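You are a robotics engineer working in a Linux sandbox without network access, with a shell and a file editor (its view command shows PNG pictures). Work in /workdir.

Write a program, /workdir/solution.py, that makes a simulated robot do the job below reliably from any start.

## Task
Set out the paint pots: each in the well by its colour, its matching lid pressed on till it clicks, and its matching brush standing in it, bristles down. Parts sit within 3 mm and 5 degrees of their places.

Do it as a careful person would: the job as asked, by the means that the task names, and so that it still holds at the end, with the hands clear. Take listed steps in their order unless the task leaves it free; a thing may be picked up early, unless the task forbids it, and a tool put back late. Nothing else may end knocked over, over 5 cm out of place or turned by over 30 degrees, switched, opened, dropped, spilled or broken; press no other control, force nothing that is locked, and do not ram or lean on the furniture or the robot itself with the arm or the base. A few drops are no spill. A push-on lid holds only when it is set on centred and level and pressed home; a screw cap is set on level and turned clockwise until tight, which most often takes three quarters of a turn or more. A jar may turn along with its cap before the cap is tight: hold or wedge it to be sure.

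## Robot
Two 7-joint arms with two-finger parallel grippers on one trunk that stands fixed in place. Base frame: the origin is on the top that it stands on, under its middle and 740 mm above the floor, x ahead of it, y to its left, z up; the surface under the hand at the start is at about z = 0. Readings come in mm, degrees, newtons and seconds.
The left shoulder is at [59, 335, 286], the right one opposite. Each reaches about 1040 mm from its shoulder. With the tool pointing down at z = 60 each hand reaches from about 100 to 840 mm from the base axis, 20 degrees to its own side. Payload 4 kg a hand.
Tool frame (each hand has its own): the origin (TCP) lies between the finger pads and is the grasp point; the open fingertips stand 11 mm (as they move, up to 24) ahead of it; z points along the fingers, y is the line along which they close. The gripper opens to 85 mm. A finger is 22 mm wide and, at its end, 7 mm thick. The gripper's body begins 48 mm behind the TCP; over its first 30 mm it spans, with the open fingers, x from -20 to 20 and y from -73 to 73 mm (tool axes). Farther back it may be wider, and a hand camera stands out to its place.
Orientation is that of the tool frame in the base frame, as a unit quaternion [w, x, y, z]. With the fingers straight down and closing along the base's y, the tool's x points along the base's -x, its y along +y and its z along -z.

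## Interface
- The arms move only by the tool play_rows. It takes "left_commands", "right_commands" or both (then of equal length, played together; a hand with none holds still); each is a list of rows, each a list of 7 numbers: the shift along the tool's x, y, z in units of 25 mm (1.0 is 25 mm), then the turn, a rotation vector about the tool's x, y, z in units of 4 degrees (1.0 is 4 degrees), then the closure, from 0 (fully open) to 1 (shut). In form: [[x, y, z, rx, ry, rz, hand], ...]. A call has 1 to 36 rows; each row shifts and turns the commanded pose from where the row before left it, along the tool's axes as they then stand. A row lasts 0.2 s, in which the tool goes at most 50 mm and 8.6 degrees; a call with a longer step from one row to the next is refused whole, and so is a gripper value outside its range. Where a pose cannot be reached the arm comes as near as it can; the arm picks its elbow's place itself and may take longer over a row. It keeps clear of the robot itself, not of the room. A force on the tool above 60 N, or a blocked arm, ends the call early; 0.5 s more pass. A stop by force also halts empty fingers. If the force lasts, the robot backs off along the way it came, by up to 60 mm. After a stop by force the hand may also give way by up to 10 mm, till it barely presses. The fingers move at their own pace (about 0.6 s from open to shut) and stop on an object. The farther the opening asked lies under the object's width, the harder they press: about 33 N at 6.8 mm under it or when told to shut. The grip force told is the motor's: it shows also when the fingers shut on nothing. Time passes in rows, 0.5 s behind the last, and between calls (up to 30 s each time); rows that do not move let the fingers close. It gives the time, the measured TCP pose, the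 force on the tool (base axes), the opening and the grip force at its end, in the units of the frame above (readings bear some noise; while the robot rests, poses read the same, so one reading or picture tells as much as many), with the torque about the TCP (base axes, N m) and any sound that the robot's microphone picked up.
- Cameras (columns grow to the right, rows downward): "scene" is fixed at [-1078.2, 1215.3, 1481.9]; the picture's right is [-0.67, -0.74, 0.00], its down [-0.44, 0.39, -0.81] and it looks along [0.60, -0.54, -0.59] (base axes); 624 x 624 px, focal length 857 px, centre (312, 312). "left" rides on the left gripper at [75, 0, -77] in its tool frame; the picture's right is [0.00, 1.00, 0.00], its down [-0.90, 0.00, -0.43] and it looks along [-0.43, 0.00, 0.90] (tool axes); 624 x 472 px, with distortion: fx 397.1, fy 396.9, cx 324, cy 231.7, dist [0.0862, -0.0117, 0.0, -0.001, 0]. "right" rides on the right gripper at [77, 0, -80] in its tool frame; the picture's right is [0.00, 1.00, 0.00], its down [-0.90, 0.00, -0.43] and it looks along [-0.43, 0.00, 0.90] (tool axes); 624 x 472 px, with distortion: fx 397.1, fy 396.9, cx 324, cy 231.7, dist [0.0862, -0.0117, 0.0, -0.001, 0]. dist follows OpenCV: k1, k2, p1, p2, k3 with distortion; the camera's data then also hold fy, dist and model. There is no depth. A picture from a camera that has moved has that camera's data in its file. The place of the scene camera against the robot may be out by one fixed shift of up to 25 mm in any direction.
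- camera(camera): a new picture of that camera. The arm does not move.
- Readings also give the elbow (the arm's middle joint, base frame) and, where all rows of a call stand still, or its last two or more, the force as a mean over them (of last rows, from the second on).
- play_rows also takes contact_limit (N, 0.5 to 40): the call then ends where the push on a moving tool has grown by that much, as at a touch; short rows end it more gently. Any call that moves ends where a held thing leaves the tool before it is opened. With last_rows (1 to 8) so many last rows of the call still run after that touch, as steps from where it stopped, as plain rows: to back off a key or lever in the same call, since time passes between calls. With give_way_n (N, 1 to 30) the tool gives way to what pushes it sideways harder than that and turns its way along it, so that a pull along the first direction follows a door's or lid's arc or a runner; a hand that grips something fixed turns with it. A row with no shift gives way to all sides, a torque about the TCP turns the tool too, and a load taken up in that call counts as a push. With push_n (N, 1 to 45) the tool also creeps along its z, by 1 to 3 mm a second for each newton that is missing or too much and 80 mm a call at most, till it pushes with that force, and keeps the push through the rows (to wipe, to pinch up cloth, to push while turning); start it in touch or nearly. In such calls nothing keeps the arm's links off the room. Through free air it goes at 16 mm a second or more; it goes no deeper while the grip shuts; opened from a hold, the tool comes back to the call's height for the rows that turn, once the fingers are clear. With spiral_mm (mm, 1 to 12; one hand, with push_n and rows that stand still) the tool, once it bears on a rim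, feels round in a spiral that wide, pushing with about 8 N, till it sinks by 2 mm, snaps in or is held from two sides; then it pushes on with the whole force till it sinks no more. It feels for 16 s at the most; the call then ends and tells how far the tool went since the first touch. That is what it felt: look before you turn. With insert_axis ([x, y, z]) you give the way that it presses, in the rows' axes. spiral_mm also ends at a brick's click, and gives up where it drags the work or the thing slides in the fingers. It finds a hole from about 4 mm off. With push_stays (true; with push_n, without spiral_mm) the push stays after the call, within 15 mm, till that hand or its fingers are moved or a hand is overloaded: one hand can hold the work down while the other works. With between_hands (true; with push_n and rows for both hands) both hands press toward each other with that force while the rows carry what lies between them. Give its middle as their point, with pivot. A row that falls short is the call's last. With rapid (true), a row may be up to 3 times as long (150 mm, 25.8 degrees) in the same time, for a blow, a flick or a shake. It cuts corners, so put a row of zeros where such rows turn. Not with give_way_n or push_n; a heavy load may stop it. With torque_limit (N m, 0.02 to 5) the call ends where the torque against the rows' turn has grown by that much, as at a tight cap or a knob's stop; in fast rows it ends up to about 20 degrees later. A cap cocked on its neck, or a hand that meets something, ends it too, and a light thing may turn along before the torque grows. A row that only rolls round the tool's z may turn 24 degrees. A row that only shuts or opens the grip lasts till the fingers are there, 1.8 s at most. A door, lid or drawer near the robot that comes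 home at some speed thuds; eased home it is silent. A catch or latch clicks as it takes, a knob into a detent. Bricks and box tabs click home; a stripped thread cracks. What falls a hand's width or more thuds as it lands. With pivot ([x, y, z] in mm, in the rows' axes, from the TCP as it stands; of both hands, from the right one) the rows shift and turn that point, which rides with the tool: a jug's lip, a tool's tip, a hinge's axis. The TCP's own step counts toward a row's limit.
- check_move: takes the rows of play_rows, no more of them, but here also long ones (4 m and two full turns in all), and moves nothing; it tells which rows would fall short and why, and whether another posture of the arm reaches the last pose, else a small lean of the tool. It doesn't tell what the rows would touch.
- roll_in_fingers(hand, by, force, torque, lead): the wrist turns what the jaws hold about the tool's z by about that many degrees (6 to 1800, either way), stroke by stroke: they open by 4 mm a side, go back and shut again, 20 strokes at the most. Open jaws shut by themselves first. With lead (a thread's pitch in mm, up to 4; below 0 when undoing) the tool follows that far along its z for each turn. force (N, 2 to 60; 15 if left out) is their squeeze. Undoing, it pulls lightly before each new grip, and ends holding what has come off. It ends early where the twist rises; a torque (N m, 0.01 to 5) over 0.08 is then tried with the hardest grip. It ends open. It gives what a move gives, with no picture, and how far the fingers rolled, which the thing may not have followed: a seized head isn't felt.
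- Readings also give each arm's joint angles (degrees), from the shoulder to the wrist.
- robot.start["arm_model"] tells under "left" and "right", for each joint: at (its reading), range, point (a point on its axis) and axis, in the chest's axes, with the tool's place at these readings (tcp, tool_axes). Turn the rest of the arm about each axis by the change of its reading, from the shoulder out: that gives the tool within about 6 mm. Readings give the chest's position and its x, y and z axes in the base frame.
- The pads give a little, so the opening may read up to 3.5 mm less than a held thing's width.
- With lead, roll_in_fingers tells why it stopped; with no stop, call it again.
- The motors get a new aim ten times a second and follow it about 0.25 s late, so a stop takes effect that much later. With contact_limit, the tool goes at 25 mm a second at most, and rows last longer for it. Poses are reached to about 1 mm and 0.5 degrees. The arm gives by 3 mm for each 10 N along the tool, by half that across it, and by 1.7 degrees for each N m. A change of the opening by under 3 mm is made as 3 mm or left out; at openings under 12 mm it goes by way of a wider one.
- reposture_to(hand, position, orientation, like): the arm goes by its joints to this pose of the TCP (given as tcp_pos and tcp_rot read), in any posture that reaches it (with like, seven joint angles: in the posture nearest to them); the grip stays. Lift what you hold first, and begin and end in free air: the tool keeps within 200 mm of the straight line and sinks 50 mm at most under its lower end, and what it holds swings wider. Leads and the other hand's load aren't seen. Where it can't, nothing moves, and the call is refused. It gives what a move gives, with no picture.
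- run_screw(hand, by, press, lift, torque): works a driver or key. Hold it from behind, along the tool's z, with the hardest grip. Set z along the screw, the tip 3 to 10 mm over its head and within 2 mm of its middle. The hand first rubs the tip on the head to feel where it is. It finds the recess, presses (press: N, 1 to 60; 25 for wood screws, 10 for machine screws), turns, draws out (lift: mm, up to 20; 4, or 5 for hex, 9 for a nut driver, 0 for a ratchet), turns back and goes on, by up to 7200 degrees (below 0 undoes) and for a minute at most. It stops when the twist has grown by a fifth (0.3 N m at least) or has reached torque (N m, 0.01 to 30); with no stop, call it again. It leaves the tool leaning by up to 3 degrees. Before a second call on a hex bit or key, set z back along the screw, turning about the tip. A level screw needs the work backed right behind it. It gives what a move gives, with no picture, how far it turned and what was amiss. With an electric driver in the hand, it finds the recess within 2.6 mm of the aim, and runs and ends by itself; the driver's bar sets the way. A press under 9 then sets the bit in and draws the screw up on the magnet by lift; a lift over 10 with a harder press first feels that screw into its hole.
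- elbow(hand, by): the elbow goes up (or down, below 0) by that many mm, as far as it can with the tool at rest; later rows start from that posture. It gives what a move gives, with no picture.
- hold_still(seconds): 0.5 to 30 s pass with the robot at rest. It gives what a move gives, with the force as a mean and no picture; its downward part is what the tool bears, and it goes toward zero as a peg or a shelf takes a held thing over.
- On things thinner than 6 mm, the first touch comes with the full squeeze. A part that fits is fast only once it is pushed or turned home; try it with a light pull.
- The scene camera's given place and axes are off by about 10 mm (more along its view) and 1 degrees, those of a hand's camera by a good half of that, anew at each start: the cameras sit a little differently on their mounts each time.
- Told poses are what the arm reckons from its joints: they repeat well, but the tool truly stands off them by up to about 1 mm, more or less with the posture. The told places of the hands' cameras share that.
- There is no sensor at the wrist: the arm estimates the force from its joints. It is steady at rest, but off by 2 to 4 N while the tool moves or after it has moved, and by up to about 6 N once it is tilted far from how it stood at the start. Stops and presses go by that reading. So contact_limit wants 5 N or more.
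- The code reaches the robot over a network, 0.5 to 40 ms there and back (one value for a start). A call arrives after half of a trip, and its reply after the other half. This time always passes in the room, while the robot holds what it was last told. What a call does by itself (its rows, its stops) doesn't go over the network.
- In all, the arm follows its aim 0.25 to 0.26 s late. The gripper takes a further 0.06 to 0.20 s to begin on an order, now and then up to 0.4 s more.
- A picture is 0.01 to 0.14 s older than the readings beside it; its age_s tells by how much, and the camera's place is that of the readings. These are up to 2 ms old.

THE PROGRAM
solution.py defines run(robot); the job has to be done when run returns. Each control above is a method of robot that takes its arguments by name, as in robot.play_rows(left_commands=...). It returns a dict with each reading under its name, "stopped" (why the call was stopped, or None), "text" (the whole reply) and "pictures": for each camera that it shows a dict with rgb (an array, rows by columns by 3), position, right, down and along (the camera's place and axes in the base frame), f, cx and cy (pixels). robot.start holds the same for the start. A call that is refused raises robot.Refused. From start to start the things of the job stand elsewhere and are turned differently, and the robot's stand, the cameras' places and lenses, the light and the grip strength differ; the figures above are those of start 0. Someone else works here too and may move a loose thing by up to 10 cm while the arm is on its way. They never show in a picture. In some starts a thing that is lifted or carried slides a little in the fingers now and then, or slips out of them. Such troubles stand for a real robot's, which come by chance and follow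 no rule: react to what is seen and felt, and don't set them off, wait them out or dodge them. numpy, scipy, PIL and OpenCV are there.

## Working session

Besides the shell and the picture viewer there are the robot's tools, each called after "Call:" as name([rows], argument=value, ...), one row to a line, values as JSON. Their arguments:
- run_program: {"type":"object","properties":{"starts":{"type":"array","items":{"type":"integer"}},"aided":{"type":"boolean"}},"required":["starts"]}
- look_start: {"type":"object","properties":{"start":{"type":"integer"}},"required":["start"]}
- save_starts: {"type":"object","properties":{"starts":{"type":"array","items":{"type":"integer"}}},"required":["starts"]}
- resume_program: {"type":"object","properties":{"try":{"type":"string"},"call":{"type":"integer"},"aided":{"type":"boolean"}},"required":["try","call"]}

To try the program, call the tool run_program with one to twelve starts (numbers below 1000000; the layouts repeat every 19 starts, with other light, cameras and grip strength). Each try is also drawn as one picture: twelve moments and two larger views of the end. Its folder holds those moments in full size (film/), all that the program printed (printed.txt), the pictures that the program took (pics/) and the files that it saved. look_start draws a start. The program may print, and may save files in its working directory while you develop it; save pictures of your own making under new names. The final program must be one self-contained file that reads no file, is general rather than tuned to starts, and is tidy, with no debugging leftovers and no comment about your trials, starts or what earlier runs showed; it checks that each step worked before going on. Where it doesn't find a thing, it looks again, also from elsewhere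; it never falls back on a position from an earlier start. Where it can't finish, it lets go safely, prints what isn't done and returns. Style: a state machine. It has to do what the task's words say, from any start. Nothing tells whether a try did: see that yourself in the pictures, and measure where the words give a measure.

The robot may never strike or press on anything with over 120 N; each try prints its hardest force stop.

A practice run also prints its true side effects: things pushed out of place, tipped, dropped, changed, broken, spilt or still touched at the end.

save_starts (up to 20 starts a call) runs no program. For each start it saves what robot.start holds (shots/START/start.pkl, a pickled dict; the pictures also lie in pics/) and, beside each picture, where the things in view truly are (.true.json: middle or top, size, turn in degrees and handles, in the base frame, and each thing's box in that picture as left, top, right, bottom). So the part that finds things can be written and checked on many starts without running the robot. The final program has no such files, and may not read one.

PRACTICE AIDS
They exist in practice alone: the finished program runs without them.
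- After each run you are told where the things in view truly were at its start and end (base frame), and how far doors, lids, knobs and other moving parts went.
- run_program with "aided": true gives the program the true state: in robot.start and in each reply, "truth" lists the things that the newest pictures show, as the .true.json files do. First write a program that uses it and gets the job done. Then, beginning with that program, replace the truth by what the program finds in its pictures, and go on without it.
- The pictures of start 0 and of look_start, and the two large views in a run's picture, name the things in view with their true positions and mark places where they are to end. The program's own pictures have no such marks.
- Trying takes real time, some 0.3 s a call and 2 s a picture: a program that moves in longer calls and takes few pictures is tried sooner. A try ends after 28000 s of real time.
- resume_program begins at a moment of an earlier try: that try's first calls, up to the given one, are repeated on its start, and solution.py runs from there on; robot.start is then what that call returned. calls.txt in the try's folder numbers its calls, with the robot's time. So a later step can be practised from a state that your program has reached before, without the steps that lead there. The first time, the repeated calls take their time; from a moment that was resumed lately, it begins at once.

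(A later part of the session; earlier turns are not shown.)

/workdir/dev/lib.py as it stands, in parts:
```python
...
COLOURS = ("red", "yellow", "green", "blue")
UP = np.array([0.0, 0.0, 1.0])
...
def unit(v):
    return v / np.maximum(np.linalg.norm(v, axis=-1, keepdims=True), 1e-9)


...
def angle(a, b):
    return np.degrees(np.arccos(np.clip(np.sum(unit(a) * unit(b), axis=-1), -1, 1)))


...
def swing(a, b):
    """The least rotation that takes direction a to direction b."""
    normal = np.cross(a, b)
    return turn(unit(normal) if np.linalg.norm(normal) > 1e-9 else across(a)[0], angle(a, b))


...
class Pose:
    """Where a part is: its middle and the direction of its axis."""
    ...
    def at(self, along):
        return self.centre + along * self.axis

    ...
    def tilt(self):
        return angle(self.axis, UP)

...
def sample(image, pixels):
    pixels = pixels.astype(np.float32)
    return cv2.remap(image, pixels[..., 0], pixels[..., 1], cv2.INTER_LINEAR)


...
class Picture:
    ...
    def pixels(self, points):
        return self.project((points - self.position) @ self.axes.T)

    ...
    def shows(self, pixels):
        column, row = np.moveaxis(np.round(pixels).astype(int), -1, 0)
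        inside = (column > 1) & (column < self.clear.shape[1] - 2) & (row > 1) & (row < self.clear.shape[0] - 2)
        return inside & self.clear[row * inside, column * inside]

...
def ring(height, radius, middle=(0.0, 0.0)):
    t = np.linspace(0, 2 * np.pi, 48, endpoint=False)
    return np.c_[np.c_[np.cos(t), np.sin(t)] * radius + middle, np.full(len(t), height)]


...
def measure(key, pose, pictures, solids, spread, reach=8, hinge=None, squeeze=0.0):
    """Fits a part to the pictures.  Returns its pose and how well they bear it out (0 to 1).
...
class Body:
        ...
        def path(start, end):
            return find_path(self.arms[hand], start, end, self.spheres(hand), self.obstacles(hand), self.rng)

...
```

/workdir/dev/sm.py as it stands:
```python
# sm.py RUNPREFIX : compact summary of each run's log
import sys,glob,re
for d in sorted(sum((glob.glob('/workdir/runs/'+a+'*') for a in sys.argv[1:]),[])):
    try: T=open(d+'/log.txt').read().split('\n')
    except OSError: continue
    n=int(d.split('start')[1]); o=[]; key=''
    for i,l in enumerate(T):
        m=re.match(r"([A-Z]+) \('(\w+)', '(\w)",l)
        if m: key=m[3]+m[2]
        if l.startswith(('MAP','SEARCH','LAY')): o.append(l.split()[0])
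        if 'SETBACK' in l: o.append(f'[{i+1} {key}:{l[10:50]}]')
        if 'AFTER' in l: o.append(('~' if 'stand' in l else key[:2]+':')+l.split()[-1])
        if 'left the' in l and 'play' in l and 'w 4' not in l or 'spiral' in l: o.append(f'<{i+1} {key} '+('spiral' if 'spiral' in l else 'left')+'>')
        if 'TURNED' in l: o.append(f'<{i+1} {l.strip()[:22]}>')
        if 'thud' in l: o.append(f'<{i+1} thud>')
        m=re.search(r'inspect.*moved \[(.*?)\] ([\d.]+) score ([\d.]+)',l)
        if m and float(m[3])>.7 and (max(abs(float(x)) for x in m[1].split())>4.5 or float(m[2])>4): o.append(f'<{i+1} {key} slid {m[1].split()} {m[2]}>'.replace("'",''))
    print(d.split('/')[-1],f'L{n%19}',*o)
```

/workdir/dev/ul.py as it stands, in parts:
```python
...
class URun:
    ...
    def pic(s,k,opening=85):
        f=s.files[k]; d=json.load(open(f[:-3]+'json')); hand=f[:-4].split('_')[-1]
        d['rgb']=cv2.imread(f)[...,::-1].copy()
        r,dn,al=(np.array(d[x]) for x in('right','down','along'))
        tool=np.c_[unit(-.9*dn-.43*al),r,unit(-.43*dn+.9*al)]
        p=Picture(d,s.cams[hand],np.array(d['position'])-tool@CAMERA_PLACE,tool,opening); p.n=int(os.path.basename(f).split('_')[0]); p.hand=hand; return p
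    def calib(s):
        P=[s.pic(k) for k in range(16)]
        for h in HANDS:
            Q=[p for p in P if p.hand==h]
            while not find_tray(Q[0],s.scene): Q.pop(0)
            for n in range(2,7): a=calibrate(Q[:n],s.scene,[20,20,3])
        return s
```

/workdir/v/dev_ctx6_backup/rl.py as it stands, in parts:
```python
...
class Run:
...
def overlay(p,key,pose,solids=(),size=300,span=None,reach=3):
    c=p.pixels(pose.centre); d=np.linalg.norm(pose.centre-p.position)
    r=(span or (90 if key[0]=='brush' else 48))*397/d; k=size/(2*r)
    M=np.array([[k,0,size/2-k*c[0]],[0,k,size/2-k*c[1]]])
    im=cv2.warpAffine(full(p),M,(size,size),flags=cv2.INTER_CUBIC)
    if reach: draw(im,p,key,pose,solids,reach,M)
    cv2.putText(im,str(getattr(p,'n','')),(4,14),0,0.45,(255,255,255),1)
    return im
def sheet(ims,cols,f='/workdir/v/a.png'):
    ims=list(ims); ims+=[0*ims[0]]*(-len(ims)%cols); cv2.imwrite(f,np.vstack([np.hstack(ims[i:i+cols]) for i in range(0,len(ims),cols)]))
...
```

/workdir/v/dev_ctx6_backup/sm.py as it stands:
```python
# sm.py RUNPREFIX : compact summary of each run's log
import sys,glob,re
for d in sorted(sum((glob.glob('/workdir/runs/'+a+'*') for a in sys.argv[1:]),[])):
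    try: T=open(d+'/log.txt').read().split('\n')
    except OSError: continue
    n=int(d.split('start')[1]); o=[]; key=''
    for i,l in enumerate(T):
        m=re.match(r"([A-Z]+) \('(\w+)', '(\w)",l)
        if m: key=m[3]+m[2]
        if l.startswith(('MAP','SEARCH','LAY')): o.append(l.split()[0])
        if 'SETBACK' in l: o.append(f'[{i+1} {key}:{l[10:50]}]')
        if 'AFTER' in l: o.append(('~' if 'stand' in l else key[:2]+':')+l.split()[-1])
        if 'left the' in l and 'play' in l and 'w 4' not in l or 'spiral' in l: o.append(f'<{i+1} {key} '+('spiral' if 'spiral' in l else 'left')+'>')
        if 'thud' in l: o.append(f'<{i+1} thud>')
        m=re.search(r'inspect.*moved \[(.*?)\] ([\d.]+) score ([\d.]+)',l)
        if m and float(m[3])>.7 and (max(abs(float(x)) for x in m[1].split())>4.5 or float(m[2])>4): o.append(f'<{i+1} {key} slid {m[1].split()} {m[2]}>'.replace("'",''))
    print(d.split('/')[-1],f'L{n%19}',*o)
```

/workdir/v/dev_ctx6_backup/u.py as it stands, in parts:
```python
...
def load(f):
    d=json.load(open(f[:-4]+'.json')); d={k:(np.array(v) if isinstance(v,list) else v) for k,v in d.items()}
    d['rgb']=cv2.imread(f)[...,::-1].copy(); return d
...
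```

Call:
run_program(starts=[401,402,403,404,405,406,407,408], aided=true)

```text
start 401: the program ran to its end; ended at 415 s after 227 calls; force stops 0; side effects: none; picture: runs/029_start401/film.png
truly, at the start (base frame, mm): red paint pot middle [486.0, 256.0, 30.0], turned -48.0 degrees; red chubby brush middle [294.0, -406.0, 24.0], turned -60.0 degrees; yellow paint pot middle [395.0, 317.0, 30.0], turned 131.0 degrees; yellow chubby brush middle [220.0, -275.0, 24.0], turned -60.0 degrees; green paint pot middle [193.0, 411.0, 30.0], turned -43.0 degrees; green chubby brush middle [270.0, -362.0, 24.0], turned -60.0 degrees; blue chubby brush middle [246.0, -320.0, 24.0], turned -60.0 degrees; red funnel lid middle [432.0, 10.0, 29.0], turned -78.0 degrees; yellow funnel lid middle [476.0, -213.0, 20.0], turned 107.0 degrees; green funnel lid middle [477.0, 104.0, 20.0], turned -103.0 degrees; blue funnel lid middle [449.0, -68.0, 29.0], turned -78.0 degrees; lid block middle [441.0, -29.0, 19.0], turned -78.0 degrees; leaflet middle [653.0, -61.0, 133.0], turned -84.0 degrees; brush rest middle [258.0, -341.0, 13.0], turned -60.0 degrees
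truly, at the end (base frame, mm): red paint pot middle [602.0, 294.0, 25.0], turned -60.0 degrees; red chubby brush middle [294.0, -406.0, 24.0], turned -60.0 degrees; yellow paint pot middle [423.0, 440.0, 25.0], turned 169.0 degrees; yellow chubby brush middle [220.0, -275.0, 24.0], turned -60.0 degrees; green paint pot middle [462.0, 315.0, 25.0], turned -90.0 degrees; green chubby brush middle [270.0, -362.0, 24.0], turned -60.0 degrees; blue paint pot middle [282.0, 419.0, 25.0], turned -150.0 degrees; blue chubby brush middle [246.0, -320.0, 24.0], turned -60.0 degrees; red funnel lid middle [432.0, 10.0, 29.0], turned -78.0 degrees; yellow funnel lid middle [476.0, -213.0, 20.0], turned 107.0 degrees; green funnel lid middle [477.0, 104.0, 20.0], turned -103.0 degrees; blue funnel lid middle [449.0, -68.0, 29.0], turned -78.0 degrees

start 402: the program ran to its end; ended at 514 s after 292 calls; force stops 0; side effects: none; picture: runs/029_start402/film.png
truly, at the start (base frame, mm): red paint pot middle [427.0, 255.0, 30.0], turned -28.0 degrees; red chubby brush middle [229.0, -357.0, 24.0], turned -85.0 degrees; yellow paint pot middle [377.0, 406.0, 30.0], turned -151.0 degrees; yellow chubby brush middle [215.0, -207.0, 24.0], turned -85.0 degrees; green paint pot middle [275.0, 420.0, 30.0], turned -122.0 degrees; green chubby brush middle [224.0, -307.0, 24.0], turned -85.0 degrees; blue paint pot middle [212.0, 306.0, 30.0], turned -21.0 degrees; blue chubby brush middle [220.0, -259.0, 24.0], turned -85.0 degrees; red funnel lid middle [430.0, 60.0, 29.0], turned -90.0 degrees; yellow funnel lid middle [408.0, -180.0, 23.0], turned -167.0 degrees; green funnel lid middle [430.0, 140.0, 29.0], turned -90.0 degrees; blue funnel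 lid middle [430.0, -20.0, 29.0], turned -90.0 degrees; lid block middle [430.0, 20.0, 19.0], turned -90.0 degrees; leaflet middle [645.0, 9.0, 133.0], turned -98.0 degrees; brush rest middle [222.0, -283.0, 13.0], turned -85.0 degrees
truly, at the end (base frame, mm): red paint pot middle [540.0, 381.0, 25.0], turned 120.0 degrees; red chubby brush middle [229.0, -357.0, 24.0], turned -85.0 degrees; yellow paint pot middle [501.0, -359.0, 25.0], turned 180.0 degrees; green paint pot middle [385.0, -460.0, 25.0], turned 180.0 degrees; green chubby brush middle [224.0, -307.0, 24.0], turned -85.0 degrees; blue paint pot middle [325.0, 382.0, 25.0], turned 30.0 degrees; blue chubby brush middle [220.0, -259.0, 24.0], turned -85.0 degrees; red funnel lid middle [430.0, 60.0, 29.0], turned -90.0 degrees; yellow funnel lid middle [408.0, -180.0, 23.0], turned -167.0 degrees; green funnel lid middle [430.0, 140.0, 29.0], turned -90.0 degrees; blue funnel lid middle [430.0, -20.0, 29.0], turned -90.0 degrees; lid block middle [430.0, 20.0, 19.0], turned -90.0 degrees; leaflet middle [645.0, 9.0, 133.0], turned -98.0 degrees

start 403: the program ran to its end; ended at 633 s after 335 calls; force stops 0; side effects: none; picture: runs/029_start403/film.png
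truly, at the start (base frame, mm): red paint pot middle [354.0, 84.0, 30.0], turned -99.0 degrees; red chubby brush middle [293.0, -577.0, 24.0], turned -118.0 degrees; yellow paint pot middle [225.0, 301.0, 30.0], turned 85.0 degrees; yellow chubby brush middle [363.0, -445.0, 24.0], turned -118.0 degrees; green paint pot middle [55.0, 194.0, 30.0], turned 141.0 degrees; green chubby brush middle [316.0, -533.0, 24.0], turned -118.0 degrees; blue paint pot middle [166.0, -54.0, 30.0], turned 145.0 degrees; blue chubby brush middle [339.0, -491.0, 24.0], turned -118.0 degrees; red funnel lid middle [452.0, -91.0, 29.0], turned -90.0 degrees; yellow funnel lid middle [451.0, -251.0, 29.0], turned -90.0 degrees; green funnel lid middle [446.0, 62.0, 20.0], turned -136.0 degrees; blue funnel lid middle [451.0, -171.0, 29.0], turned -90.0 degrees; lid block middle [451.0, -131.0, 19.0], turned -90.0 degrees; brush rest middle [328.0, -512.0, 13.0], turned -118.0 degrees; leaflet middle [653.0, -198.0, 133.0], turned -94.0 degrees
truly, at the end (base frame, mm): red paint pot middle [424.0, 274.0, 25.0], turned -60.0 degrees; red chubby brush middle [293.0, -577.0, 24.0], turned -118.0 degrees; yellow paint pot middle [241.0, 160.0, 25.0], turned -150.0 degrees; yellow chubby brush middle [363.0, -445.0, 24.0], turned -118.0 degrees; green paint pot middle [537.0, 172.0, 25.0], turned 60.0 degrees; green chubby brush middle [316.0, -533.0, 24.0], turned -118.0 degrees; blue paint pot middle [279.0, 302.0, 30.0], turned -52.0 degrees; blue chubby brush middle [339.0, -491.0, 24.0], turned -118.0 degrees; red funnel lid middle [452.0, -91.0, 29.0], turned -90.0 degrees; yellow funnel lid middle [451.0, -251.0, 29.0], turned -90.0 degrees; blue funnel lid middle [451.0, -171.0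, 29.0], turned -90.0 degrees; small hanging tub middle [200.0, 665.0, 18.0], turned -90.0 degrees

start 404: the program ran to its end; ended at 619 s after 331 calls; force stops 0; side effects: none; picture: runs/029_start404/film.png
truly, at the start (base frame, mm): red paint pot middle [387.0, 145.0, 30.0], turned 162.0 degrees; red chubby brush middle [188.0, -423.0, 24.0], turned -122.0 degrees; yellow paint pot middle [236.0, 248.0, 30.0], turned -31.0 degrees; yellow chubby brush middle [267.0, -295.0, 24.0], turned -122.0 degrees; green paint pot middle [246.0, 365.0, 30.0], turned 46.0 degrees; green chubby brush middle [214.0, -380.0, 24.0], turned -122.0 degrees; blue paint pot middle [140.0, 51.0, 30.0], turned 93.0 degrees; blue chubby brush middle [240.0, -339.0, 24.0], turned -121.0 degrees; red funnel lid middle [384.0, -9.0, 28.0], turned -113.0 degrees; yellow funnel lid middle [384.0, -142.0, 28.0], turned 6.0 degrees; green funnel lid middle [493.0, 62.0, 20.0], turned -139.0 degrees; blue funnel lid middle [476.0, -71.0, 28.0], turned -35.0 degrees; lid block middle [430.0, -80.0, 19.0], turned -90.0 degrees; brush rest middle [227.0, -359.0, 13.0], turned -122.0 degrees; leaflet middle [666.0, -146.0, 133.0], turned -91.0 degrees
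truly, at the end (base frame, mm): red paint pot middle [432.0, -455.0, 25.0], turned 150.0 degrees; red chubby brush middle [188.0, -423.0, 24.0], turned -122.0 degrees; yellow paint pot middle [418.0, 261.0, 25.0], turned 150.0 degrees; yellow chubby brush middle [267.0, -295.0, 24.0], turned -122.0 degrees; green paint pot middle [462.0, -339.0, 30.0], turned 93.0 degrees; green chubby brush middle [214.0, -380.0, 24.0], turned -122.0 degrees; blue paint pot middle [130.0, -259.0, 25.0], turned -47.0 degrees; blue chubby brush middle [240.0, -339.0, 24.0], turned -121.0 degrees; brush rest middle [227.0, -359.0, 13.0], turned -122.0 degrees

start 405: the program ran to its end; ended at 560 s after 291 calls; force stops 0; side effects: none; picture: runs/029_start405/film.png
truly, at the start (base frame, mm): red paint pot middle [440.0, 48.0, 30.0], turned 121.0 degrees; red chubby brush middle [249.0, -552.0, 24.0], turned -55.0 degrees; yellow paint pot middle [451.0, 142.0, 30.0], turned -113.0 degrees; yellow chubby brush middle [163.0, -429.0, 24.0], turned -55.0 degrees; green paint pot middle [268.0, 299.0, 30.0], turned -155.0 degrees; green chubby brush middle [220.0, -511.0, 24.0], turned -55.0 degrees; blue paint pot middle [171.0, 136.0, 30.0], turned -82.0 degrees; blue chubby brush middle [193.0, -471.0, 24.0], turned -55.0 degrees; red funnel lid middle [461.0, -200.0, 29.0], turned -93.0 degrees; yellow funnel lid middle [453.0, -360.0, 29.0], turned -93.0 degrees; green funnel lid middle [466.0, -120.0, 29.0], turned -93.0 degrees; blue funnel lid middle [457.0, -280.0, 29.0], turned -93.0 degrees; leaflet middle [648.0, -148.0, 133.0], turned -96.0 degrees; lid block middle [459.0, -240.0, 19.0], turned -93.0 degrees; brush rest middle [207.0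, -491.0, 13.0], turned -55.0 degrees
truly, at the end (base frame, mm): red paint pot middle [532.0, -60.0, 30.0], turned 178.0 degrees; red chubby brush middle [249.0, -552.0, 24.0], turned -55.0 degrees; yellow paint pot middle [420.0, 161.0, 30.0], turned -119.0 degrees; yellow chubby brush middle [163.0, -429.0, 24.0], turned -55.0 degrees; green paint pot middle [277.0, 306.0, 25.0], turned 121.0 degrees; green chubby brush middle [220.0, -511.0, 24.0], turned -55.0 degrees; blue paint pot middle [540.0, 297.0, 25.0], turned -90.0 degrees; blue chubby brush middle [193.0, -471.0, 24.0], turned -55.0 degrees; red funnel lid middle [461.0, -200.0, 29.0], turned -93.0 degrees; yellow funnel lid middle [453.0, -360.0, 29.0], turned -93.0 degrees; green funnel lid middle [466.0, -120.0, 29.0], turned -93.0 degrees; blue funnel lid middle [457.0, -280.0, 29.0], turned -93.0 degrees; leaflet middle [648.0, -148.0, 133.0], turned -96.0 degrees

start 406: the program ran to its end; ended at 576 s after 327 calls; force stops 0; side effects: none; picture: runs/029_start406/film.png
truly, at the start (base frame, mm): red paint pot middle [337.0, 322.0, 30.0], turned -26.0 degrees; yellow paint pot middle [417.0, 476.0, 30.0], turned -34.0 degrees; yellow chubby brush middle [300.0, -222.0, 24.0], turned -92.0 degrees; green paint pot middle [153.0, 365.0, 30.0], turned 5.0 degrees; green chubby brush middle [296.0, -322.0, 24.0], turned -92.0 degrees; blue paint pot middle [161.0, 210.0, 30.0], turned 9.0 degrees; blue chubby brush middle [298.0, -274.0, 24.0], turned -92.0 degrees; red funnel lid middle [401.0, 134.0, 29.0], turned -83.0 degrees; yellow funnel lid middle [413.0, -94.0, 20.0], turned 147.0 degrees; green funnel lid middle [391.0, 213.0, 29.0], turned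 -83.0 degrees; blue funnel lid middle [476.0, 3.0, 20.0], turned 133.0 degrees; leaflet middle [637.0, 28.0, 133.0], turned -92.0 degrees; brush rest middle [297.0, -298.0, 13.0], turned -92.0 degrees; lid block middle [405.0, 94.0, 19.0], turned -83.0 degrees
truly, at the end (base frame, mm):

start 407: the program ran to its end; ended at 331 s after 178 calls; force stops 0; side effects: none; picture: runs/029_start407/film.png
truly, at the start (base frame, mm): red paint pot middle [399.0, 241.0, 30.0], turned 92.0 degrees; red chubby brush middle [225.0, -406.0, 24.0], turned -117.0 degrees; yellow paint pot middle [358.0, 414.0, 30.0], turned -137.0 degrees; yellow chubby brush middle [293.0, -272.0, 24.0], turned -117.0 degrees; green paint pot middle [196.0, 380.0, 30.0], turned -61.0 degrees; green chubby brush middle [248.0, -361.0, 24.0], turned -117.0 degrees; blue paint pot middle [172.0, 201.0, 30.0], turned 102.0 degrees; blue chubby brush middle [270.0, -318.0, 24.0], turned -117.0 degrees; red funnel lid middle [410.0, 64.0, 29.0], turned -94.0 degrees; yellow funnel lid middle [451.0, -244.0, 23.0], turned 32.0 degrees; green funnel lid middle [416.0, 144.0, 29.0], turned -94.0 degrees; blue funnel lid middle [457.0, -93.0, 20.0], turned -139.0 degrees; leaflet middle [631.0, -74.0, 133.0], turned -90.0 degrees; lid block middle [408.0, 24.0, 19.0], turned -94.0 degrees; brush rest middle [259.0, -340.0, 13.0], turned -117.0 degrees
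truly, at the end (base frame, mm): red paint pot middle [580.0, 224.0, 25.0], turned 77.0 degrees; red chubby brush middle [225.0, -406.0, 24.0], turned -117.0 degrees; yellow paint pot middle [468.0, 331.0, 25.0], turned -5.0 degrees; yellow chubby brush middle [293.0, -272.0, 24.0], turned -117.0 degrees; green paint pot middle [400.0, 360.0, 25.0], turned -30.0 degrees; green chubby brush middle [248.0, -361.0, 24.0], turned -117.0 degrees; blue paint pot middle [204.0, 243.0, 30.0], turned 100.0 degrees; blue chubby brush middle [270.0, -318.0, 24.0], turned -117.0 degrees; red funnel lid middle [410.0, 64.0, 29.0], turned -94.0 degrees; yellow funnel lid middle [451.0, -244.0, 23.0], turned 32.0 degrees; green funnel lid middle [416.0, 144.0, 29.0], turned -94.0 degrees; blue funnel lid middle [457.0, -93.0, 20.0], turned -139.0 degrees; lid block middle [408.0, 24.0, 19.0], turned -94.0 degrees

start 408: the program ran to its end; ended at 453 s after 260 calls; force stops 0; side effects: none; picture: runs/029_start408/film.png
truly, at the start (base frame, mm): red paint pot middle [464.0, 256.0, 30.0], turned -83.0 degrees; red chubby brush middle [223.0, -398.0, 24.0], turned -120.0 degrees; yellow paint pot middle [406.0, 381.0, 30.0], turned -132.0 degrees; yellow chubby brush middle [298.0, -268.0, 24.0], turned -120.0 degrees; green paint pot middle [361.0, 297.0, 30.0], turned -86.0 degrees; green chubby brush middle [248.0, -355.0, 24.0], turned -120.0 degrees; blue paint pot middle [136.0, 150.0, 30.0], turned -50.0 degrees; blue chubby brush middle [272.0, -313.0, 24.0], turned -120.0 degrees; red funnel lid middle [415.0, 46.0, 29.0], turned -88.0 degrees; yellow funnel lid middle [472.0, -182.0, 23.0], turned 167.0 degrees; green funnel lid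 middle [479.0, 138.0, 20.0], turned 79.0 degrees; blue funnel lid middle [479.0, -72.0, 20.0], turned -106.0 degrees; lid block middle [416.0, 6.0, 19.0], turned -88.0 degrees; leaflet middle [672.0, 32.0, 133.0], turned -92.0 degrees; brush rest middle [260.0, -334.0, 13.0], turned -120.0 degrees
truly, at the end (base frame, mm): red paint pot middle [396.0, 225.0, 30.0], turned -79.0 degrees; red chubby brush middle [223.0, -398.0, 24.0], turned -120.0 degrees; yellow paint pot middle [520.0, -381.0, 25.0], turned 180.0 degrees; yellow chubby brush middle [298.0, -268.0, 24.0], turned -120.0 degrees; green paint pot middle [399.0, -461.0, 25.0], turned 180.0 degrees; green chubby brush middle [248.0, -355.0, 24.0], turned -120.0 degrees; blue paint pot middle [302.0, 381.0, 25.0], turned 30.0 degrees; blue chubby brush middle [272.0, -313.0, 24.0], turned -120.0 degrees; red funnel lid middle [415.0, 46.0, 29.0], turned -88.0 degrees; yellow funnel lid middle [472.0, -182.0, 23.0], turned 167.0 degrees; green funnel lid middle [479.0, 138.0, 20.0], turned 79.0 degrees; blue funnel lid middle [479.0, -72.0, 20.0], turned -106.0 degrees; lid block middle [416.0, 6.0, 19.0], turned -88.0 degrees
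```

```bash
cd /workdir/dev; python3 sm.py 029 | cut -c1-400; cat > t48.py <<'P'
# builds the data set of pot ends: for each (picture, visible end) a resampled patch of the end face and of the side
from ul import *
data=[]
def add(tag,key,pose,P,opens):
    for p in P:
        for end in (1,-1):
            slant=angle(p.position-pose.at(30*end),end*pose.axis)
            if slant>=82: continue
            c=p.pixels(pose.centre); d=np.linalg.norm(pose.centre-p.position); r=int(48*397/d)
            q=Picture.__new__(Picture); q.__dict__.update(p.__dict__)
            x0,y0=max(int(c[0])-r,0),max(int(c[1])-r,0); sl=np.s_[y0:int(c[1])+r,x0:int(c[0])+r]
            q.rgb,q.clear,q.labels=p.rgb[sl].copy(),p.clear[sl].copy(),p.labels[sl].copy(); q.middle=p.middle-[x0,y0]; q.frame=None; q.truth=None; q.arms=[]
            if q.rgb.size: data.append(dict(tag=tag,n=p.n,key=key,pose=Pose(pose.centre,end*pose.axis),pic=q,open=(end==1)==opens,slant=slant,dist=d))
import lib
lib.turned_round=lambda *a:0
for d in sorted(glob.glob('/workdir/runs/029*')):
    b=os.path.basename(d); r=Run(b)
    for e in pickle.load(open(d+'/ends.pkl','rb')):
        P=[r.pic(n) for n in e['ns']]; t=[p.truth.get(e['key'][1]+' paint pot') for p in P]; t=[x for x in t if x]
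        if not t: continue
        start=Pose(np.array(t[len(t)//2]['centre'],float),e['axis'])
        f,s=measure(e['key'],start,P,[],[3,3,2,8,15],14); f,s=measure(e['key'],f,P,[],[3,3,2,8,15],8)
        print(b,e['key'][1],np.round(f.centre),int(f.tilt()),round(s,2),'turn',int(angle(f.axis,e['axis'])),t[0]['tilt'],np.ptp([x['centre'] for x in t],axis=0))
        if s>.6 and np.ptp([x['centre'] for x in t],axis=0).max()<4: add(b,e['key'],f,P,True)
# upright pots at the find/pick/inspect views of earlier runs
for d in sorted(glob.glob('/workdir/runs/0[12]*')):
    b=os.path.basename(d)
    if not os.path.exists(d+'/dbg.pkl') or b[:3] not in('019','020','021','028','029'): continue
    r=Run(b); seen=set()
    for who,key,pose,res,pics in r.d['mlog']:
        if key[0]=='pot' and who in('pick','inspect') and res[1]>.7 and res[0]['axis'][2]>.95:
            P=[r.pic(n) for n,_ in pics if n not in seen and n in r.shots]; seen|={n for n,_ in pics}
            for p in P:
                f,s=measure(key,Pose(**res[0]),[p],[],[2,2,2,1,1],5)
                if s>.6: add(b,key,f,[p],True)
R=URun('027_start1017').calib(); idx={int(os.path.basename(f).split('_')[0]):k for k,f in enumerate(R.files)}
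for ns,pose in (([416,419,424],Pose(np.array([411,-196,25.]),-unit(np.array([.9,-.4,0])))),([501,504,507,511],Pose(np.array([480,-259,25.]),-unit(np.array([.88,-.48,0]))))):
    P=[R.pic(idx[n]) for n in ns]; add('1017',('pot','blue'),measure(('pot','blue'),pose,P,[],[3,3,2,3,10])[0],P,True)
pickle.dump(data,open('/workdir/v/ends.pkl','wb')); print(len(data),sum(not x['open'] for x in data))
P
python3 t48.py
```

```text
029_start401 L2 MAP LAY <54 thud> [55 rpot:the left arm was stopped: stopped (left ] [56 rpot:e left arm was stopped: stopped (left ha] [73 ypot:it did not come up with the hand] [74 ypot: did not come up with the hand] LAY <122 TURNED pick 0.50 [169,> [124 gpot:it is not where it was seen] [125 gpot: is not where it was seen] LAY
029_start402 L3 MAP LAY LAY LAY LAY
029_start403 L4 MAP LAY LAY LAY LAY LAY <209 TURNED inspect 0.50 [3> <210 TURNED inspect 0.50 [3> <211 TURNED inspect 0.50 [3> <212 TURNED inspect 0.50 [3>
029_start404 L5 MAP LAY <59 rpot slid [1.2, 0.7, -2.] 6.1> LAY LAY LAY <162 TURNED inspect 0.06 [2> <164 TURNED inspect 0.06 [2> <166 TURNED inspect 0.05 [2> <168 TURNED inspect 0.09 [2> <170 TURNED inspect 0.10 [2> <172 TURNED inspect 0.14 [2> <173 TURNED inspect 0.05 [2> <175 TURNED inspect 0.08 [2> <177 TURNED inspect 0.03 [2> <179 TURNED inspect 0.50 [2> <180 TURNED inspect 0.50 [2> <181 TURNE
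029_start405 L6 MAP LAY <56 thud> [57 rpot:the left arm was stopped: stopped (left ] [58 rpot:e left arm was stopped: stopped (left ha] LAY <101 TURNED pick 0.09 [149,> LAY <113 TURNED inspect 0.50 [1> <115 TURNED inspect 0.50 [1> <116 TURNED inspect 0.50 [1> <117 TURNED inspect 0.50 [1> <118 TURNED inspect 0.50 [1> <119 TURNED inspect 0.50 [1> <120 TURNED inspect 0.50 [1> LAY LAY
029_start406 L7 MAP LAY <60 rpot slid [-1., 0.1, -2.4] 6.3> LAY <92 TURNED inspect 0.43 [1> <94 TURNED inspect 0.29 [1> <96 TURNED inspect 0.37 [1> <97 TURNED inspect 0.43 [1> <99 TURNED inspect 0.35 [1> <101 TURNED inspect 0.38 [1> <103 TURNED inspect 0.29 [1> <105 TURNED inspect 0.29 [1> <107 TURNED inspect 0.16 [1> <108 TURNED inspect 0.50 [1> <109 TURNED inspect 0.50 [1> <110 TURNED inspect 0.
029_start407 L8 MAP LAY <56 thud> [57 rpot:the right arm was stopped: stopped (righ] [58 rpot:e right arm was stopped: stopped (right ] LAY <77 thud> [78 ypot:the left arm was stopped: stopped (left ] [79 ypot:e left arm was stopped: stopped (left ha] LAY [125 bpot:it is not where it was seen] [126 bpot: is not where it was seen]
029_start408 L9 MAP [57 rpot:the fingers did not get it] [58 rpot:e fingers did not get it] LAY LAY LAY
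029_start401 green [462. 315.  25.] 89 0.86 turn 0 90 [0. 0. 0.]
029_start401 blue [282. 419.  26.] 89 0.91 turn 0 90 [0. 0. 0.]
029_start402 red [540. 381.  25.] 89 0.95 turn 1 90 [0. 0. 0.]
029_start402 yellow [ 500. -360.   25.] 89 0.83 turn 0 90 [0. 0. 0.]
029_start402 green [ 384. -461.   25.] 89 0.89 turn 0 90 [0. 0. 0.]
029_start402 blue [325. 382.  26.] 89 0.97 turn 0 90 [0. 0. 0.]
029_start403 red [424. 274.  26.] 89 0.96 turn 1 90 [0. 0. 0.]
029_start403 yellow [241. 160.  26.] 88 0.87 turn 1 90 [0. 0. 0.]
029_start403 green [536. 173.  26.] 89 0.9 turn 0 90 [0. 0. 0.]
029_start403 blue [282. 300.  26.] 89 0.93 turn 0 90 [0. 0. 0.]
029_start403 blue [279. 303.  31.] 179 0.85 turn 0 180 [0. 0. 0.]
029_start404 red [ 433. -455.   26.] 89 0.93 turn 0 90 [0. 0. 0.]
029_start404 yellow [417. 259.  26.] 89 0.83 turn 0 90 [0. 0. 0.]
029_start404 green [285. 395.  26.] 89 0.91 turn 1 90 [0. 0. 0.]
029_start404 green [ 462. -339.   31.] 179 0.78 turn 0 180 [0. 0. 0.]
029_start404 blue [ 130. -262.   26.] 108 0.16 turn 22 90 [62. 80.  0.]
029_start405 yellow [422. 159.  26.] 89 0.85 turn 1 90 [0. 0. 0.]
029_start405 yellow [419. 162.  32.] 179 0.86 turn 0 180 [0. 0. 0.]
029_start405 green [277. 307.  26.] 89 0.9 turn 0 90 [0. 0. 0.]
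029_start405 blue [539. 297.  26.] 89 0.94 turn 1 90 [0. 0. 0.]
029_start406 red [ 543. -370.   26.] 89 0.89 turn 0 90 [0. 0. 0.]
029_start407 green [401. 360.  25.] 89 0.88 turn 1 90 [0. 0. 0.]
029_start408 yellow [ 521. -380.   26.] 89 0.81 turn 0 90 [0. 0. 0.]
029_start408 green [ 399. -459.   25.] 89 0.89 turn 0 90 [0. 0. 0.]
029_start408 blue [302. 381.  26.] 89 0.98 turn 0 90 [0. 0. 0.]
273 92
```

```bash
cd /workdir/runs; sed -n 44,56p 029_start401/log.txt | cut -c1-210; sed -n 63,73p 029_start401/log.txt | cut -c1-210; echo; sed -n 47,57p 029_start405/log.txt | cut -c1-210; echo;  sed -n 47,57p 029_start407/log.txt | cut -c1-210; sed -n 69,78p 029_start407/log.txt | cut -c1-210; echo; sed -n 47,57p 029_start408/log.txt | cut -c1-210
```

```text
   plan left 20 0 lean 0.0 cost 0.7 to [309.2 140.   38. ]
PICK ('pot', 'red') cpu 17
  #92 t174 repo l  [508.4 259.9 111.5] F [ 1.8 -0.5 -1.7] w 85.0 0.0 
  #93 t175 play l  [508.3 259.8 111.2] F [ 0.8 -0.4 -1.6] w 74.5 0.1 
   pick ('pot', 'red') pics [91, 95] at [486.5 256.4  30.1] ax [-0.2 -0.1 57.3] moved [0.3 0.2 0.1] 0.2 score 0.95 ERR [0.5 0.4 0.1] tilt 0
  #96 t177 play l  [508.1 260.2  88.5] F [ 2.9 -0.7 -1.7] w 74.5 0.0 
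  #97 t180 play l {'contact_limit': 6} [486.3 256.4  49.3] F [ 2.  -1.7 -0.6] w 74.5 0.0 
  #98 t181 play l  [486.7 256.3  50.5] F [ 2.  -0.6  1. ] w 49.7 18.0 
  #99 t183 play l  [486.2 256.4 143.7] F [ 1.9 -0.2 -2.8] w 49.7 18.6 
LAY ('pot', 'red') cpu 17
  #100 t184 repo l  [481.8 202.6 154.6] F [ 0.   0.2 -1. ] w 44.1 0.1 stopped (left hand): the held thing left the tool; the commanded pose is now the measured one heard: thud stopped (left hand): the held thin
  SETBACK the left arm was stopped: stopped (left hand): the held thing left the tool; the commanded pose is now the measured one
SETBACK the left arm was stopped: stopped (left hand): the held thing left the tool; the commanded pose is now the measured one
  #105 t197 repo l  [359.6 328.4 635.5] F [-2.   0.3  0. ] w 85.0 0.2 
  #106 t200 repo r  [524.8 -75.4 463.3] F [ 0.3  1.  -1.1] w 85.0 0.0 
  #107 t203 repo r  [371.5 246.8 180.8] F [ 1.1 -2.2 -0.5] w 85.0 0.1 
  #108 t204 repo r  [371.  316.6 111.4] F [-0.7 -0.4 -0.2] w 85.0 0.2 
  #109 t206 play r  [370.9 316.7 111.7] F [-0.2  0.1 -0.1] w 73.8 0.2 
   pick ('pot', 'yellow') pics [104, 111] at [393.6 316.9  30. ] ax [ 0.1 -0.  57.3] moved [-0.7 -0.1 -0. ] 0.1 score 0.97 ERR [-1.4 -0.1 -0. ] tilt 0
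  #112 t208 play r  [371.  317.2  88.5] F [ 0.1 -1.3  0.7] w 73.8 0.0 
  #113 t211 play r {'contact_limit': 6} [394.  317.1  49.8] F [-0.4 -1.1 -0.2] w 73.8 0.1 
  #114 t212 play r  [394.  317.1  49.9] F [-0.5 -0.9 -0.1] w 49.7 18.4 
  #115 t214 play r  [393.7 317.3 143.4] F [-0.6  0.1 -0.5] w 45.1 0.1 stopped in row 7 (right hand): the held thing left the tool; the commanded pose is now the measured one stopped in row 7 (right hand): the h
  SETBACK it did not come up with the hand

  #93 t186 repo l  [451.1  76.4 388.4] F [ 4.1 -2.6  1.6] w 85.3 0.0 
  #94 t190 repo l  [426.6  82.6 111. ] F [ 3.1 -1.1  1.1] w 85.3 0.1 
  #95 t191 play l  [427.1  82.4 111.5] F [ 2.5 -0.9  2.3] w 74.5 0.0 
   pick ('pot', 'red') pics [91, 97] at [439.9  48.6  30.5] ax [ 0.2 -0.1 57.3] moved [0.4 0.3 0.5] 0.2 score 0.95 ERR [-0.1  0.6  0.5] tilt 0
  #98 t193 play l  [427.4  82.   86. ] F [ 2.4 -1.   2.1] w 74.5 0.0 
  #99 t195 play l {'contact_limit': 6} [438.9  52.4  54.2] F [ 2.1 -0.7  0.3] w 74.5 0.0 
  #100 t196 play l  [438.9  52.5  54.2] F [ 2.1 -0.7  0.2] w 49.7 18.3 
  #101 t198 play l  [439.3  52.7 148.3] F [ 1.5 -1.1  1.5] w 49.7 19.0 
LAY ('pot', 'red') cpu 18
  #102 t201 repo l  [421.6 -45.3 215.9] F [1.5 0.8 1.5] w 45.4 0.0 stopped (left hand): the held thing left the tool; the commanded pose is now the measured one heard: thud stopped (left hand): the held thing l
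  SETBACK the left arm was stopped: stopped (left hand): the held thing left the tool; the commanded pose is now the measured one

  #93 t173 repo r  [538.1 -46.5 449.7] F [1.3 0.5 0.4] w 85.2 0.0 
  #94 t178 repo r  [419.5 228.7 111. ] F [ 1.6  1.4 -1.3] w 85.2 0.1 
  #95 t179 play r  [420.4 229.1 110.9] F [0.6 1.3 0.1] w 74.0 0.0 
   pick ('pot', 'red') pics [91, 97] at [399.9 240.7  30.9] ax [ 0.   0.1 57.3] moved [-0.7  0.7  0.9] 0.1 score 0.98 ERR [ 0.9 -0.3  0.9] tilt 0
  #98 t181 play r  [419.4 229.4  89.2] F [ 3.1  1.  -1.3] w 74.0 0.0 
  #99 t183 play r {'contact_limit': 6} [399.9 240.   49.6] F [1.7 1.3 0. ] w 74.0 0.0 
  #100 t184 play r  [399.8 240.6  50.3] F [2.1 1.3 1. ] w 49.6 17.4 
  #101 t186 play r  [399.7 240.3 143.8] F [1.4 1.4 0. ] w 49.6 16.9 
LAY ('pot', 'red') cpu 17
  #102 t188 repo r  [456.2 265.1 191. ] F [1.5 1.9 1.1] w 46.0 0.1 stopped (right hand): the held thing left the tool; the commanded pose is now the measured one heard: thud stopped (right hand): the held thing
  SETBACK the right arm was stopped: stopped (right hand): the held thing left the tool; the commanded pose is now the measured one
  #112 t212 play l  [359.3 391.5  88.5] F [ 1.9  0.3 -0.1] w 74.4 0.0 
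  #113 t214 play l {'contact_limit': 6} [359.  414.3  49.3] F [ 1.9  1.  -0.6] w 74.4 0.3 
  #114 t216 play l  [359.  414.2  50.3] F [ 1.9 -0.1 -0.1] w 49.6 17.7 
  #115 t218 play l  [359.4 413.8 144.1] F [ 1.6  0.6 -0.1] w 49.6 17.7 
LAY ('pot', 'yellow') cpu 22
  #116 t219 repo l  [392.5 436.5 150.6] F [ 2.   1.3 -1.6] w 49.6 17.6 
  #117 t223 repo l  [530.5 489.1 162.2] F [ 2.   0.  -2.3] w 49.6 17.6 
  #118 t226 repo l  [447.5 483.3 152.9] F [ 1.  -1.4 -2.3] w 49.6 17.2 
  #119 t227 repo l  [417.9 426.7 128.2] F [ 2.6 -1.4 -0.8] w 46.4 0.0 stopped (left hand): the held thing left the tool; the commanded pose is now the measured one heard: thud stopped (left hand): the held thin
  SETBACK the left arm was stopped: stopped (left hand): the held thing left the tool; the commanded pose is now the measured one

  #93 t173 repo r  [534.2 -32.5 419.8] F [-0.9  0.7  1.3] w 85.1 0.1 
  #94 t175 repo r  [485.8 217.3 109.9] F [-4.2  0.3 -1.1] w 85.1 0.1 
  #95 t176 play r  [485.8 217.2 109.8] F [-4.3  0.4 -1. ] w 74.4 0.0 
   pick ('pot', 'red') pics [91, 97] at [464.6 256.4  30.7] ax [-0.  -0.1 57.3] moved [0.7 0.6 0.7] 0.1 score 0.98 ERR [0.6 0.4 0.7] tilt 0
  #98 t178 play r  [486.7 218.4  76.2] F [-3.4  2.7 -0.5] w 74.0 0.1 
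  #99 t181 play r {'contact_limit': 6} [466.6 251.8  53.4] F [-3.1  3.6  1.4] w 74.0 0.1 
  #100 t182 play r  [466.6 251.8  53.3] F [-3.1  3.7  1.5] w 45.9 0.0 
  #101 t183 play r  [466.6 251.8  53.2] F [-3.1  3.7  1.6] w 74.0 0.1 
  #102 t184 play r  [486.5 218.2  75.5] F [-4.4  2.2 -1. ] w 74.0 0.1 
  #103 t185 play r  [485.9 217.9 109.9] F [-2.8  1.6 -2.2] w 74.0 0.0 
  SETBACK the fingers did not get it
```

```bash
cd /workdir/dev; cat > t49.py <<'P'
from rl import *
D=pickle.load(open('/workdir/v/ends.pkl','rb'))
ims=[]
sel=[x for x in D if x['pose'].tilt()>45]
sel.sort(key=lambda x:(x['open'],x['key'][1],x['slant']))
for x in sel:
    p=x['pic']; im=overlay(p,x['key'],x['pose'],size=92,span=42,reach=0); im[:16]=0
    cv2.putText(im,f"{'O' if x['open'] else 'C'} {x['slant']:.0f}",(2,12),0,0.4,(255,255,255),1); ims.append(im)
print(len(ims)); sheet(ims,16)
P
python3 t49.py
```

```text
166
```

View /workdir/v/a.png

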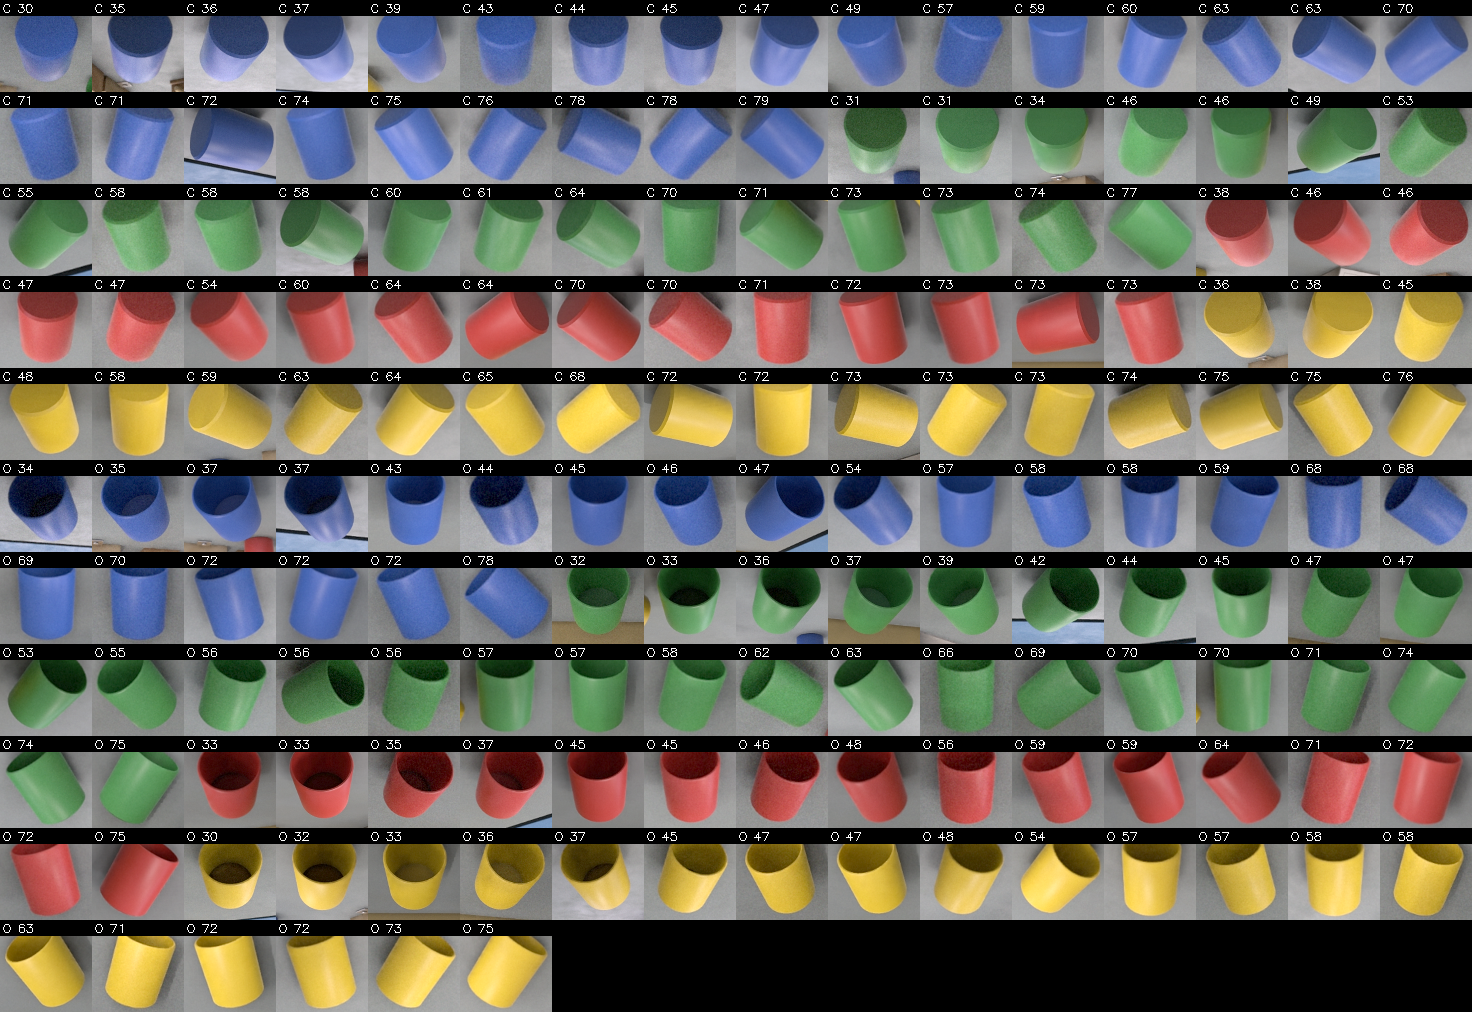

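```bash
cd /workdir/dev; cat > t50.py <<'P'
from rl import *
import matplotlib; matplotlib.use('Agg')
P
python3 -c "import matplotlib" 2>&1; cat > t50.py <<'P'
from rl import *
D=pickle.load(open('/workdir/v/ends.pkl','rb'))
def feats(x):
    p,pose=x['pic'],x['pose']; Rm=swing(UP,pose.axis)
    def col(local,sig):
        pts=pose.centre+local@Rm.T; px=p.pixels(pts); ok=p.shows(px)
        return sample(cv2.GaussianBlur(p.rgb,(0,0),sig) if sig else p.rgb,px[None])[0],ok,pts
    inner,ok,_=col(np.vstack([ring(30,r)[::2] for r in (6,12,18)]),2*397/x['dist'])
    if ok.mean()<.8: return None
    inner=inner[ok]
    side,ok2,pts=col(np.vstack([ring(h,24.7) for h in (20,10,0,-10)]),1.0)
    nrm=pts-pose.centre; nrm-=np.outer(nrm@pose.axis,pose.axis); face=np.sum(unit(nrm)*unit(p.position-pts),axis=1)
    sel=ok2&(face>0.2)
    sat=lambda c:1-c.min(-1)/np.maximum(c.max(-1),1e-3)
    m=inner.mean(0); light=inner.max(-1)
    rim=np.array([col(ring(30,r),0)[0].max(-1) for r in (22.7,23.3,23.9)]).max(0); okr=col(ring(30,23.3),0)[1]
    rim0=np.array([col(ring(30,r),0)[0].max(-1) for r in (22.7,23.3,23.9)]).mean(0)
    near=np.array([col(ring(30,r),0)[0].max(-1) for r in (18,19,20)]).mean(0)
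    ring_pts=pose.centre+ring(30,23)@Rm.T; far=np.sum(unit(ring_pts-pose.at(30))*unit((p.position-pose.at(30))-((p.position-pose.at(30))@pose.axis)*pose.axis),axis=1)
    lat=okr&(far<0.4)&(far>-0.8)
    return dict(sat=sat(m),dsat=sat(m)-np.median(sat(side[sel])) if sel.sum()>5 else np.nan,dsat9=sat(m)-np.percentile(sat(side[sel]),85) if sel.sum()>5 else np.nan,
      uneven=np.log(light.std()/light.mean()+1e-3),dark=np.log(light.mean()/np.median(side[sel].max(-1))) if sel.sum()>5 else np.nan,
      rim=np.median(np.log(rim0[lat]/near[lat])) if lat.sum()>4 else np.nan)
F=[(x,feats(x)) for x in D]; F=[(x,f) for x,f in F if f]
if __name__=='__main__':
  for name in F[0][1]:
    print(name)
    for c in COLOURS:
        o=[]
        for op in (False,True):
            for lying in (True,False):
                v=np.array([f[name] for x,f in F if x['key'][1]==c and x['open']==op and (45<x['pose'].tilt()<135)==lying]); v=v[np.isfinite(v)]
                o.append(f"{'O' if op else 'C'}{'l' if lying else 'u'}{len(v):3d} "+(' '.join(f'{q:5.2f}' for q in np.percentile(v,[0,50,100])) if len(v) else ' '*17))
        print('  ',c[:3],' | '.join(o))
P
python3 t50.py
```

```text
Traceback (most recent call last):
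  File "<string>", line 1, in <module>
    import matplotlib
ModuleNotFoundError: No module named 'matplotlib'
sat
   red Cl 16  0.57  0.67  0.75 | Cu  0                   | Ol 16  0.77  0.90  0.93 | Ou 24  0.83  0.90  0.94
   yel Cl 19  0.55  0.73  0.86 | Cu  4  0.78  0.80  0.81 | Ol 20  0.85  0.95  0.97 | Ou 24  0.93  0.96  0.98
   gre Cl 20  0.37  0.52  0.58 | Cu  4  0.46  0.48  0.49 | Ol 28  0.52  0.70  0.80 | Ou 24  0.62  0.75  0.80
   blu Cl 25  0.45  0.68  0.75 | Cu  4  0.65  0.67  0.68 | Ol 22  0.71  0.87  0.92 | Ou 23  0.76  0.88  0.94
dsat
   red Cl 16 -0.15 -0.01  0.16 | Cu  0                   | Ol 16  0.05  0.18  0.22 | Ou 22  0.09  0.14  0.22
   yel Cl 19 -0.18 -0.03  0.12 | Cu  3  0.05  0.15  0.25 | Ol 20  0.05  0.13  0.32 | Ou 24  0.11  0.13  0.18
   gre Cl 20 -0.12  0.07  0.30 | Cu  3  0.05  0.14  0.21 | Ol 28  0.02  0.18  0.36 | Ou 23  0.17  0.24  0.27
   blu Cl 25 -0.16  0.09  0.32 | Cu  2  0.08  0.16  0.24 | Ol 22  0.02  0.20  0.43 | Ou 22  0.10  0.20  0.32
dsat9
   red Cl 16 -0.22 -0.08  0.10 | Cu  0                   | Ol 16 -0.03  0.13  0.19 | Ou 22  0.05  0.12  0.18
   yel Cl 19 -0.27 -0.09  0.07 | Cu  3 -0.01  0.06  0.16 | Ol 20  0.02  0.10  0.23 | Ou 24  0.08  0.11  0.16
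   gre Cl 20 -0.16  0.01  0.25 | Cu  3 -0.02  0.05  0.18 | Ol 28 -0.00  0.14  0.32 | Ou 23  0.15  0.22  0.26
   blu Cl 25 -0.24  0.03  0.24 | Cu  2 -0.02  0.05  0.11 | Ol 22 -0.02  0.19  0.32 | Ou 22  0.09  0.18  0.27
uneven
   red Cl 16 -2.72 -2.54 -2.36 | Cu  0                   | Ol 16 -2.50 -1.27 -0.79 | Ou 24 -2.04 -1.51 -0.99
   yel Cl 19 -3.16 -2.53 -2.17 | Cu  4 -4.43 -3.80 -3.13 | Ol 20 -2.52 -1.63 -0.86 | Ou 24 -2.13 -1.39 -1.12
   gre Cl 20 -3.04 -2.66 -2.31 | Cu  4 -3.97 -3.79 -3.54 | Ol 28 -2.56 -1.45 -0.64 | Ou 24 -1.56 -1.20 -0.78
   blu Cl 25 -3.00 -2.48 -2.09 | Cu  4 -4.67 -3.96 -2.95 | Ol 22 -2.93 -1.82 -0.94 | Ou 23 -1.82 -1.38 -0.89
dark
   red Cl 16 -0.91 -0.74 -0.48 | Cu  0                   | Ol 16 -1.50 -1.03 -0.61 | Ou 22 -1.33 -0.80 -0.42
   yel Cl 19 -0.94 -0.52 -0.02 | Cu  3  0.26  0.27  0.40 | Ol 20 -1.74 -1.03 -0.48 | Ou 24 -1.20 -0.67 -0.39
   gre Cl 20 -1.11 -0.56 -0.20 | Cu  3  0.14  0.17  0.21 | Ol 28 -1.98 -0.95 -0.46 | Ou 23 -1.19 -0.93 -0.53
   blu Cl 25 -1.38 -0.72 -0.01 | Cu  2  0.28  0.30  0.32 | Ol 22 -2.02 -1.03 -0.43 | Ou 22 -1.22 -0.82 -0.36
rim
   red Cl 16 -0.08  0.00  0.08 | Cu  0                   | Ol 16  0.07  0.24  0.49 | Ou 24  0.22  0.68  0.87
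   yel Cl 19 -0.29 -0.12  0.18 | Cu  4 -0.26 -0.13 -0.10 | Ol 20 -0.01  0.29  0.53 | Ou 24  0.02  0.64  0.78
   gre Cl 20 -0.08  0.00  0.13 | Cu  4 -0.08 -0.06 -0.04 | Ol 28  0.17  0.39  0.96 | Ou 24  0.29  1.01  1.25
   blu Cl 25 -0.16  0.02  0.17 | Cu  4 -0.16 -0.14 -0.10 | Ol 22  0.10  0.33  0.64 | Ou 23  0.19  0.78  1.01
```

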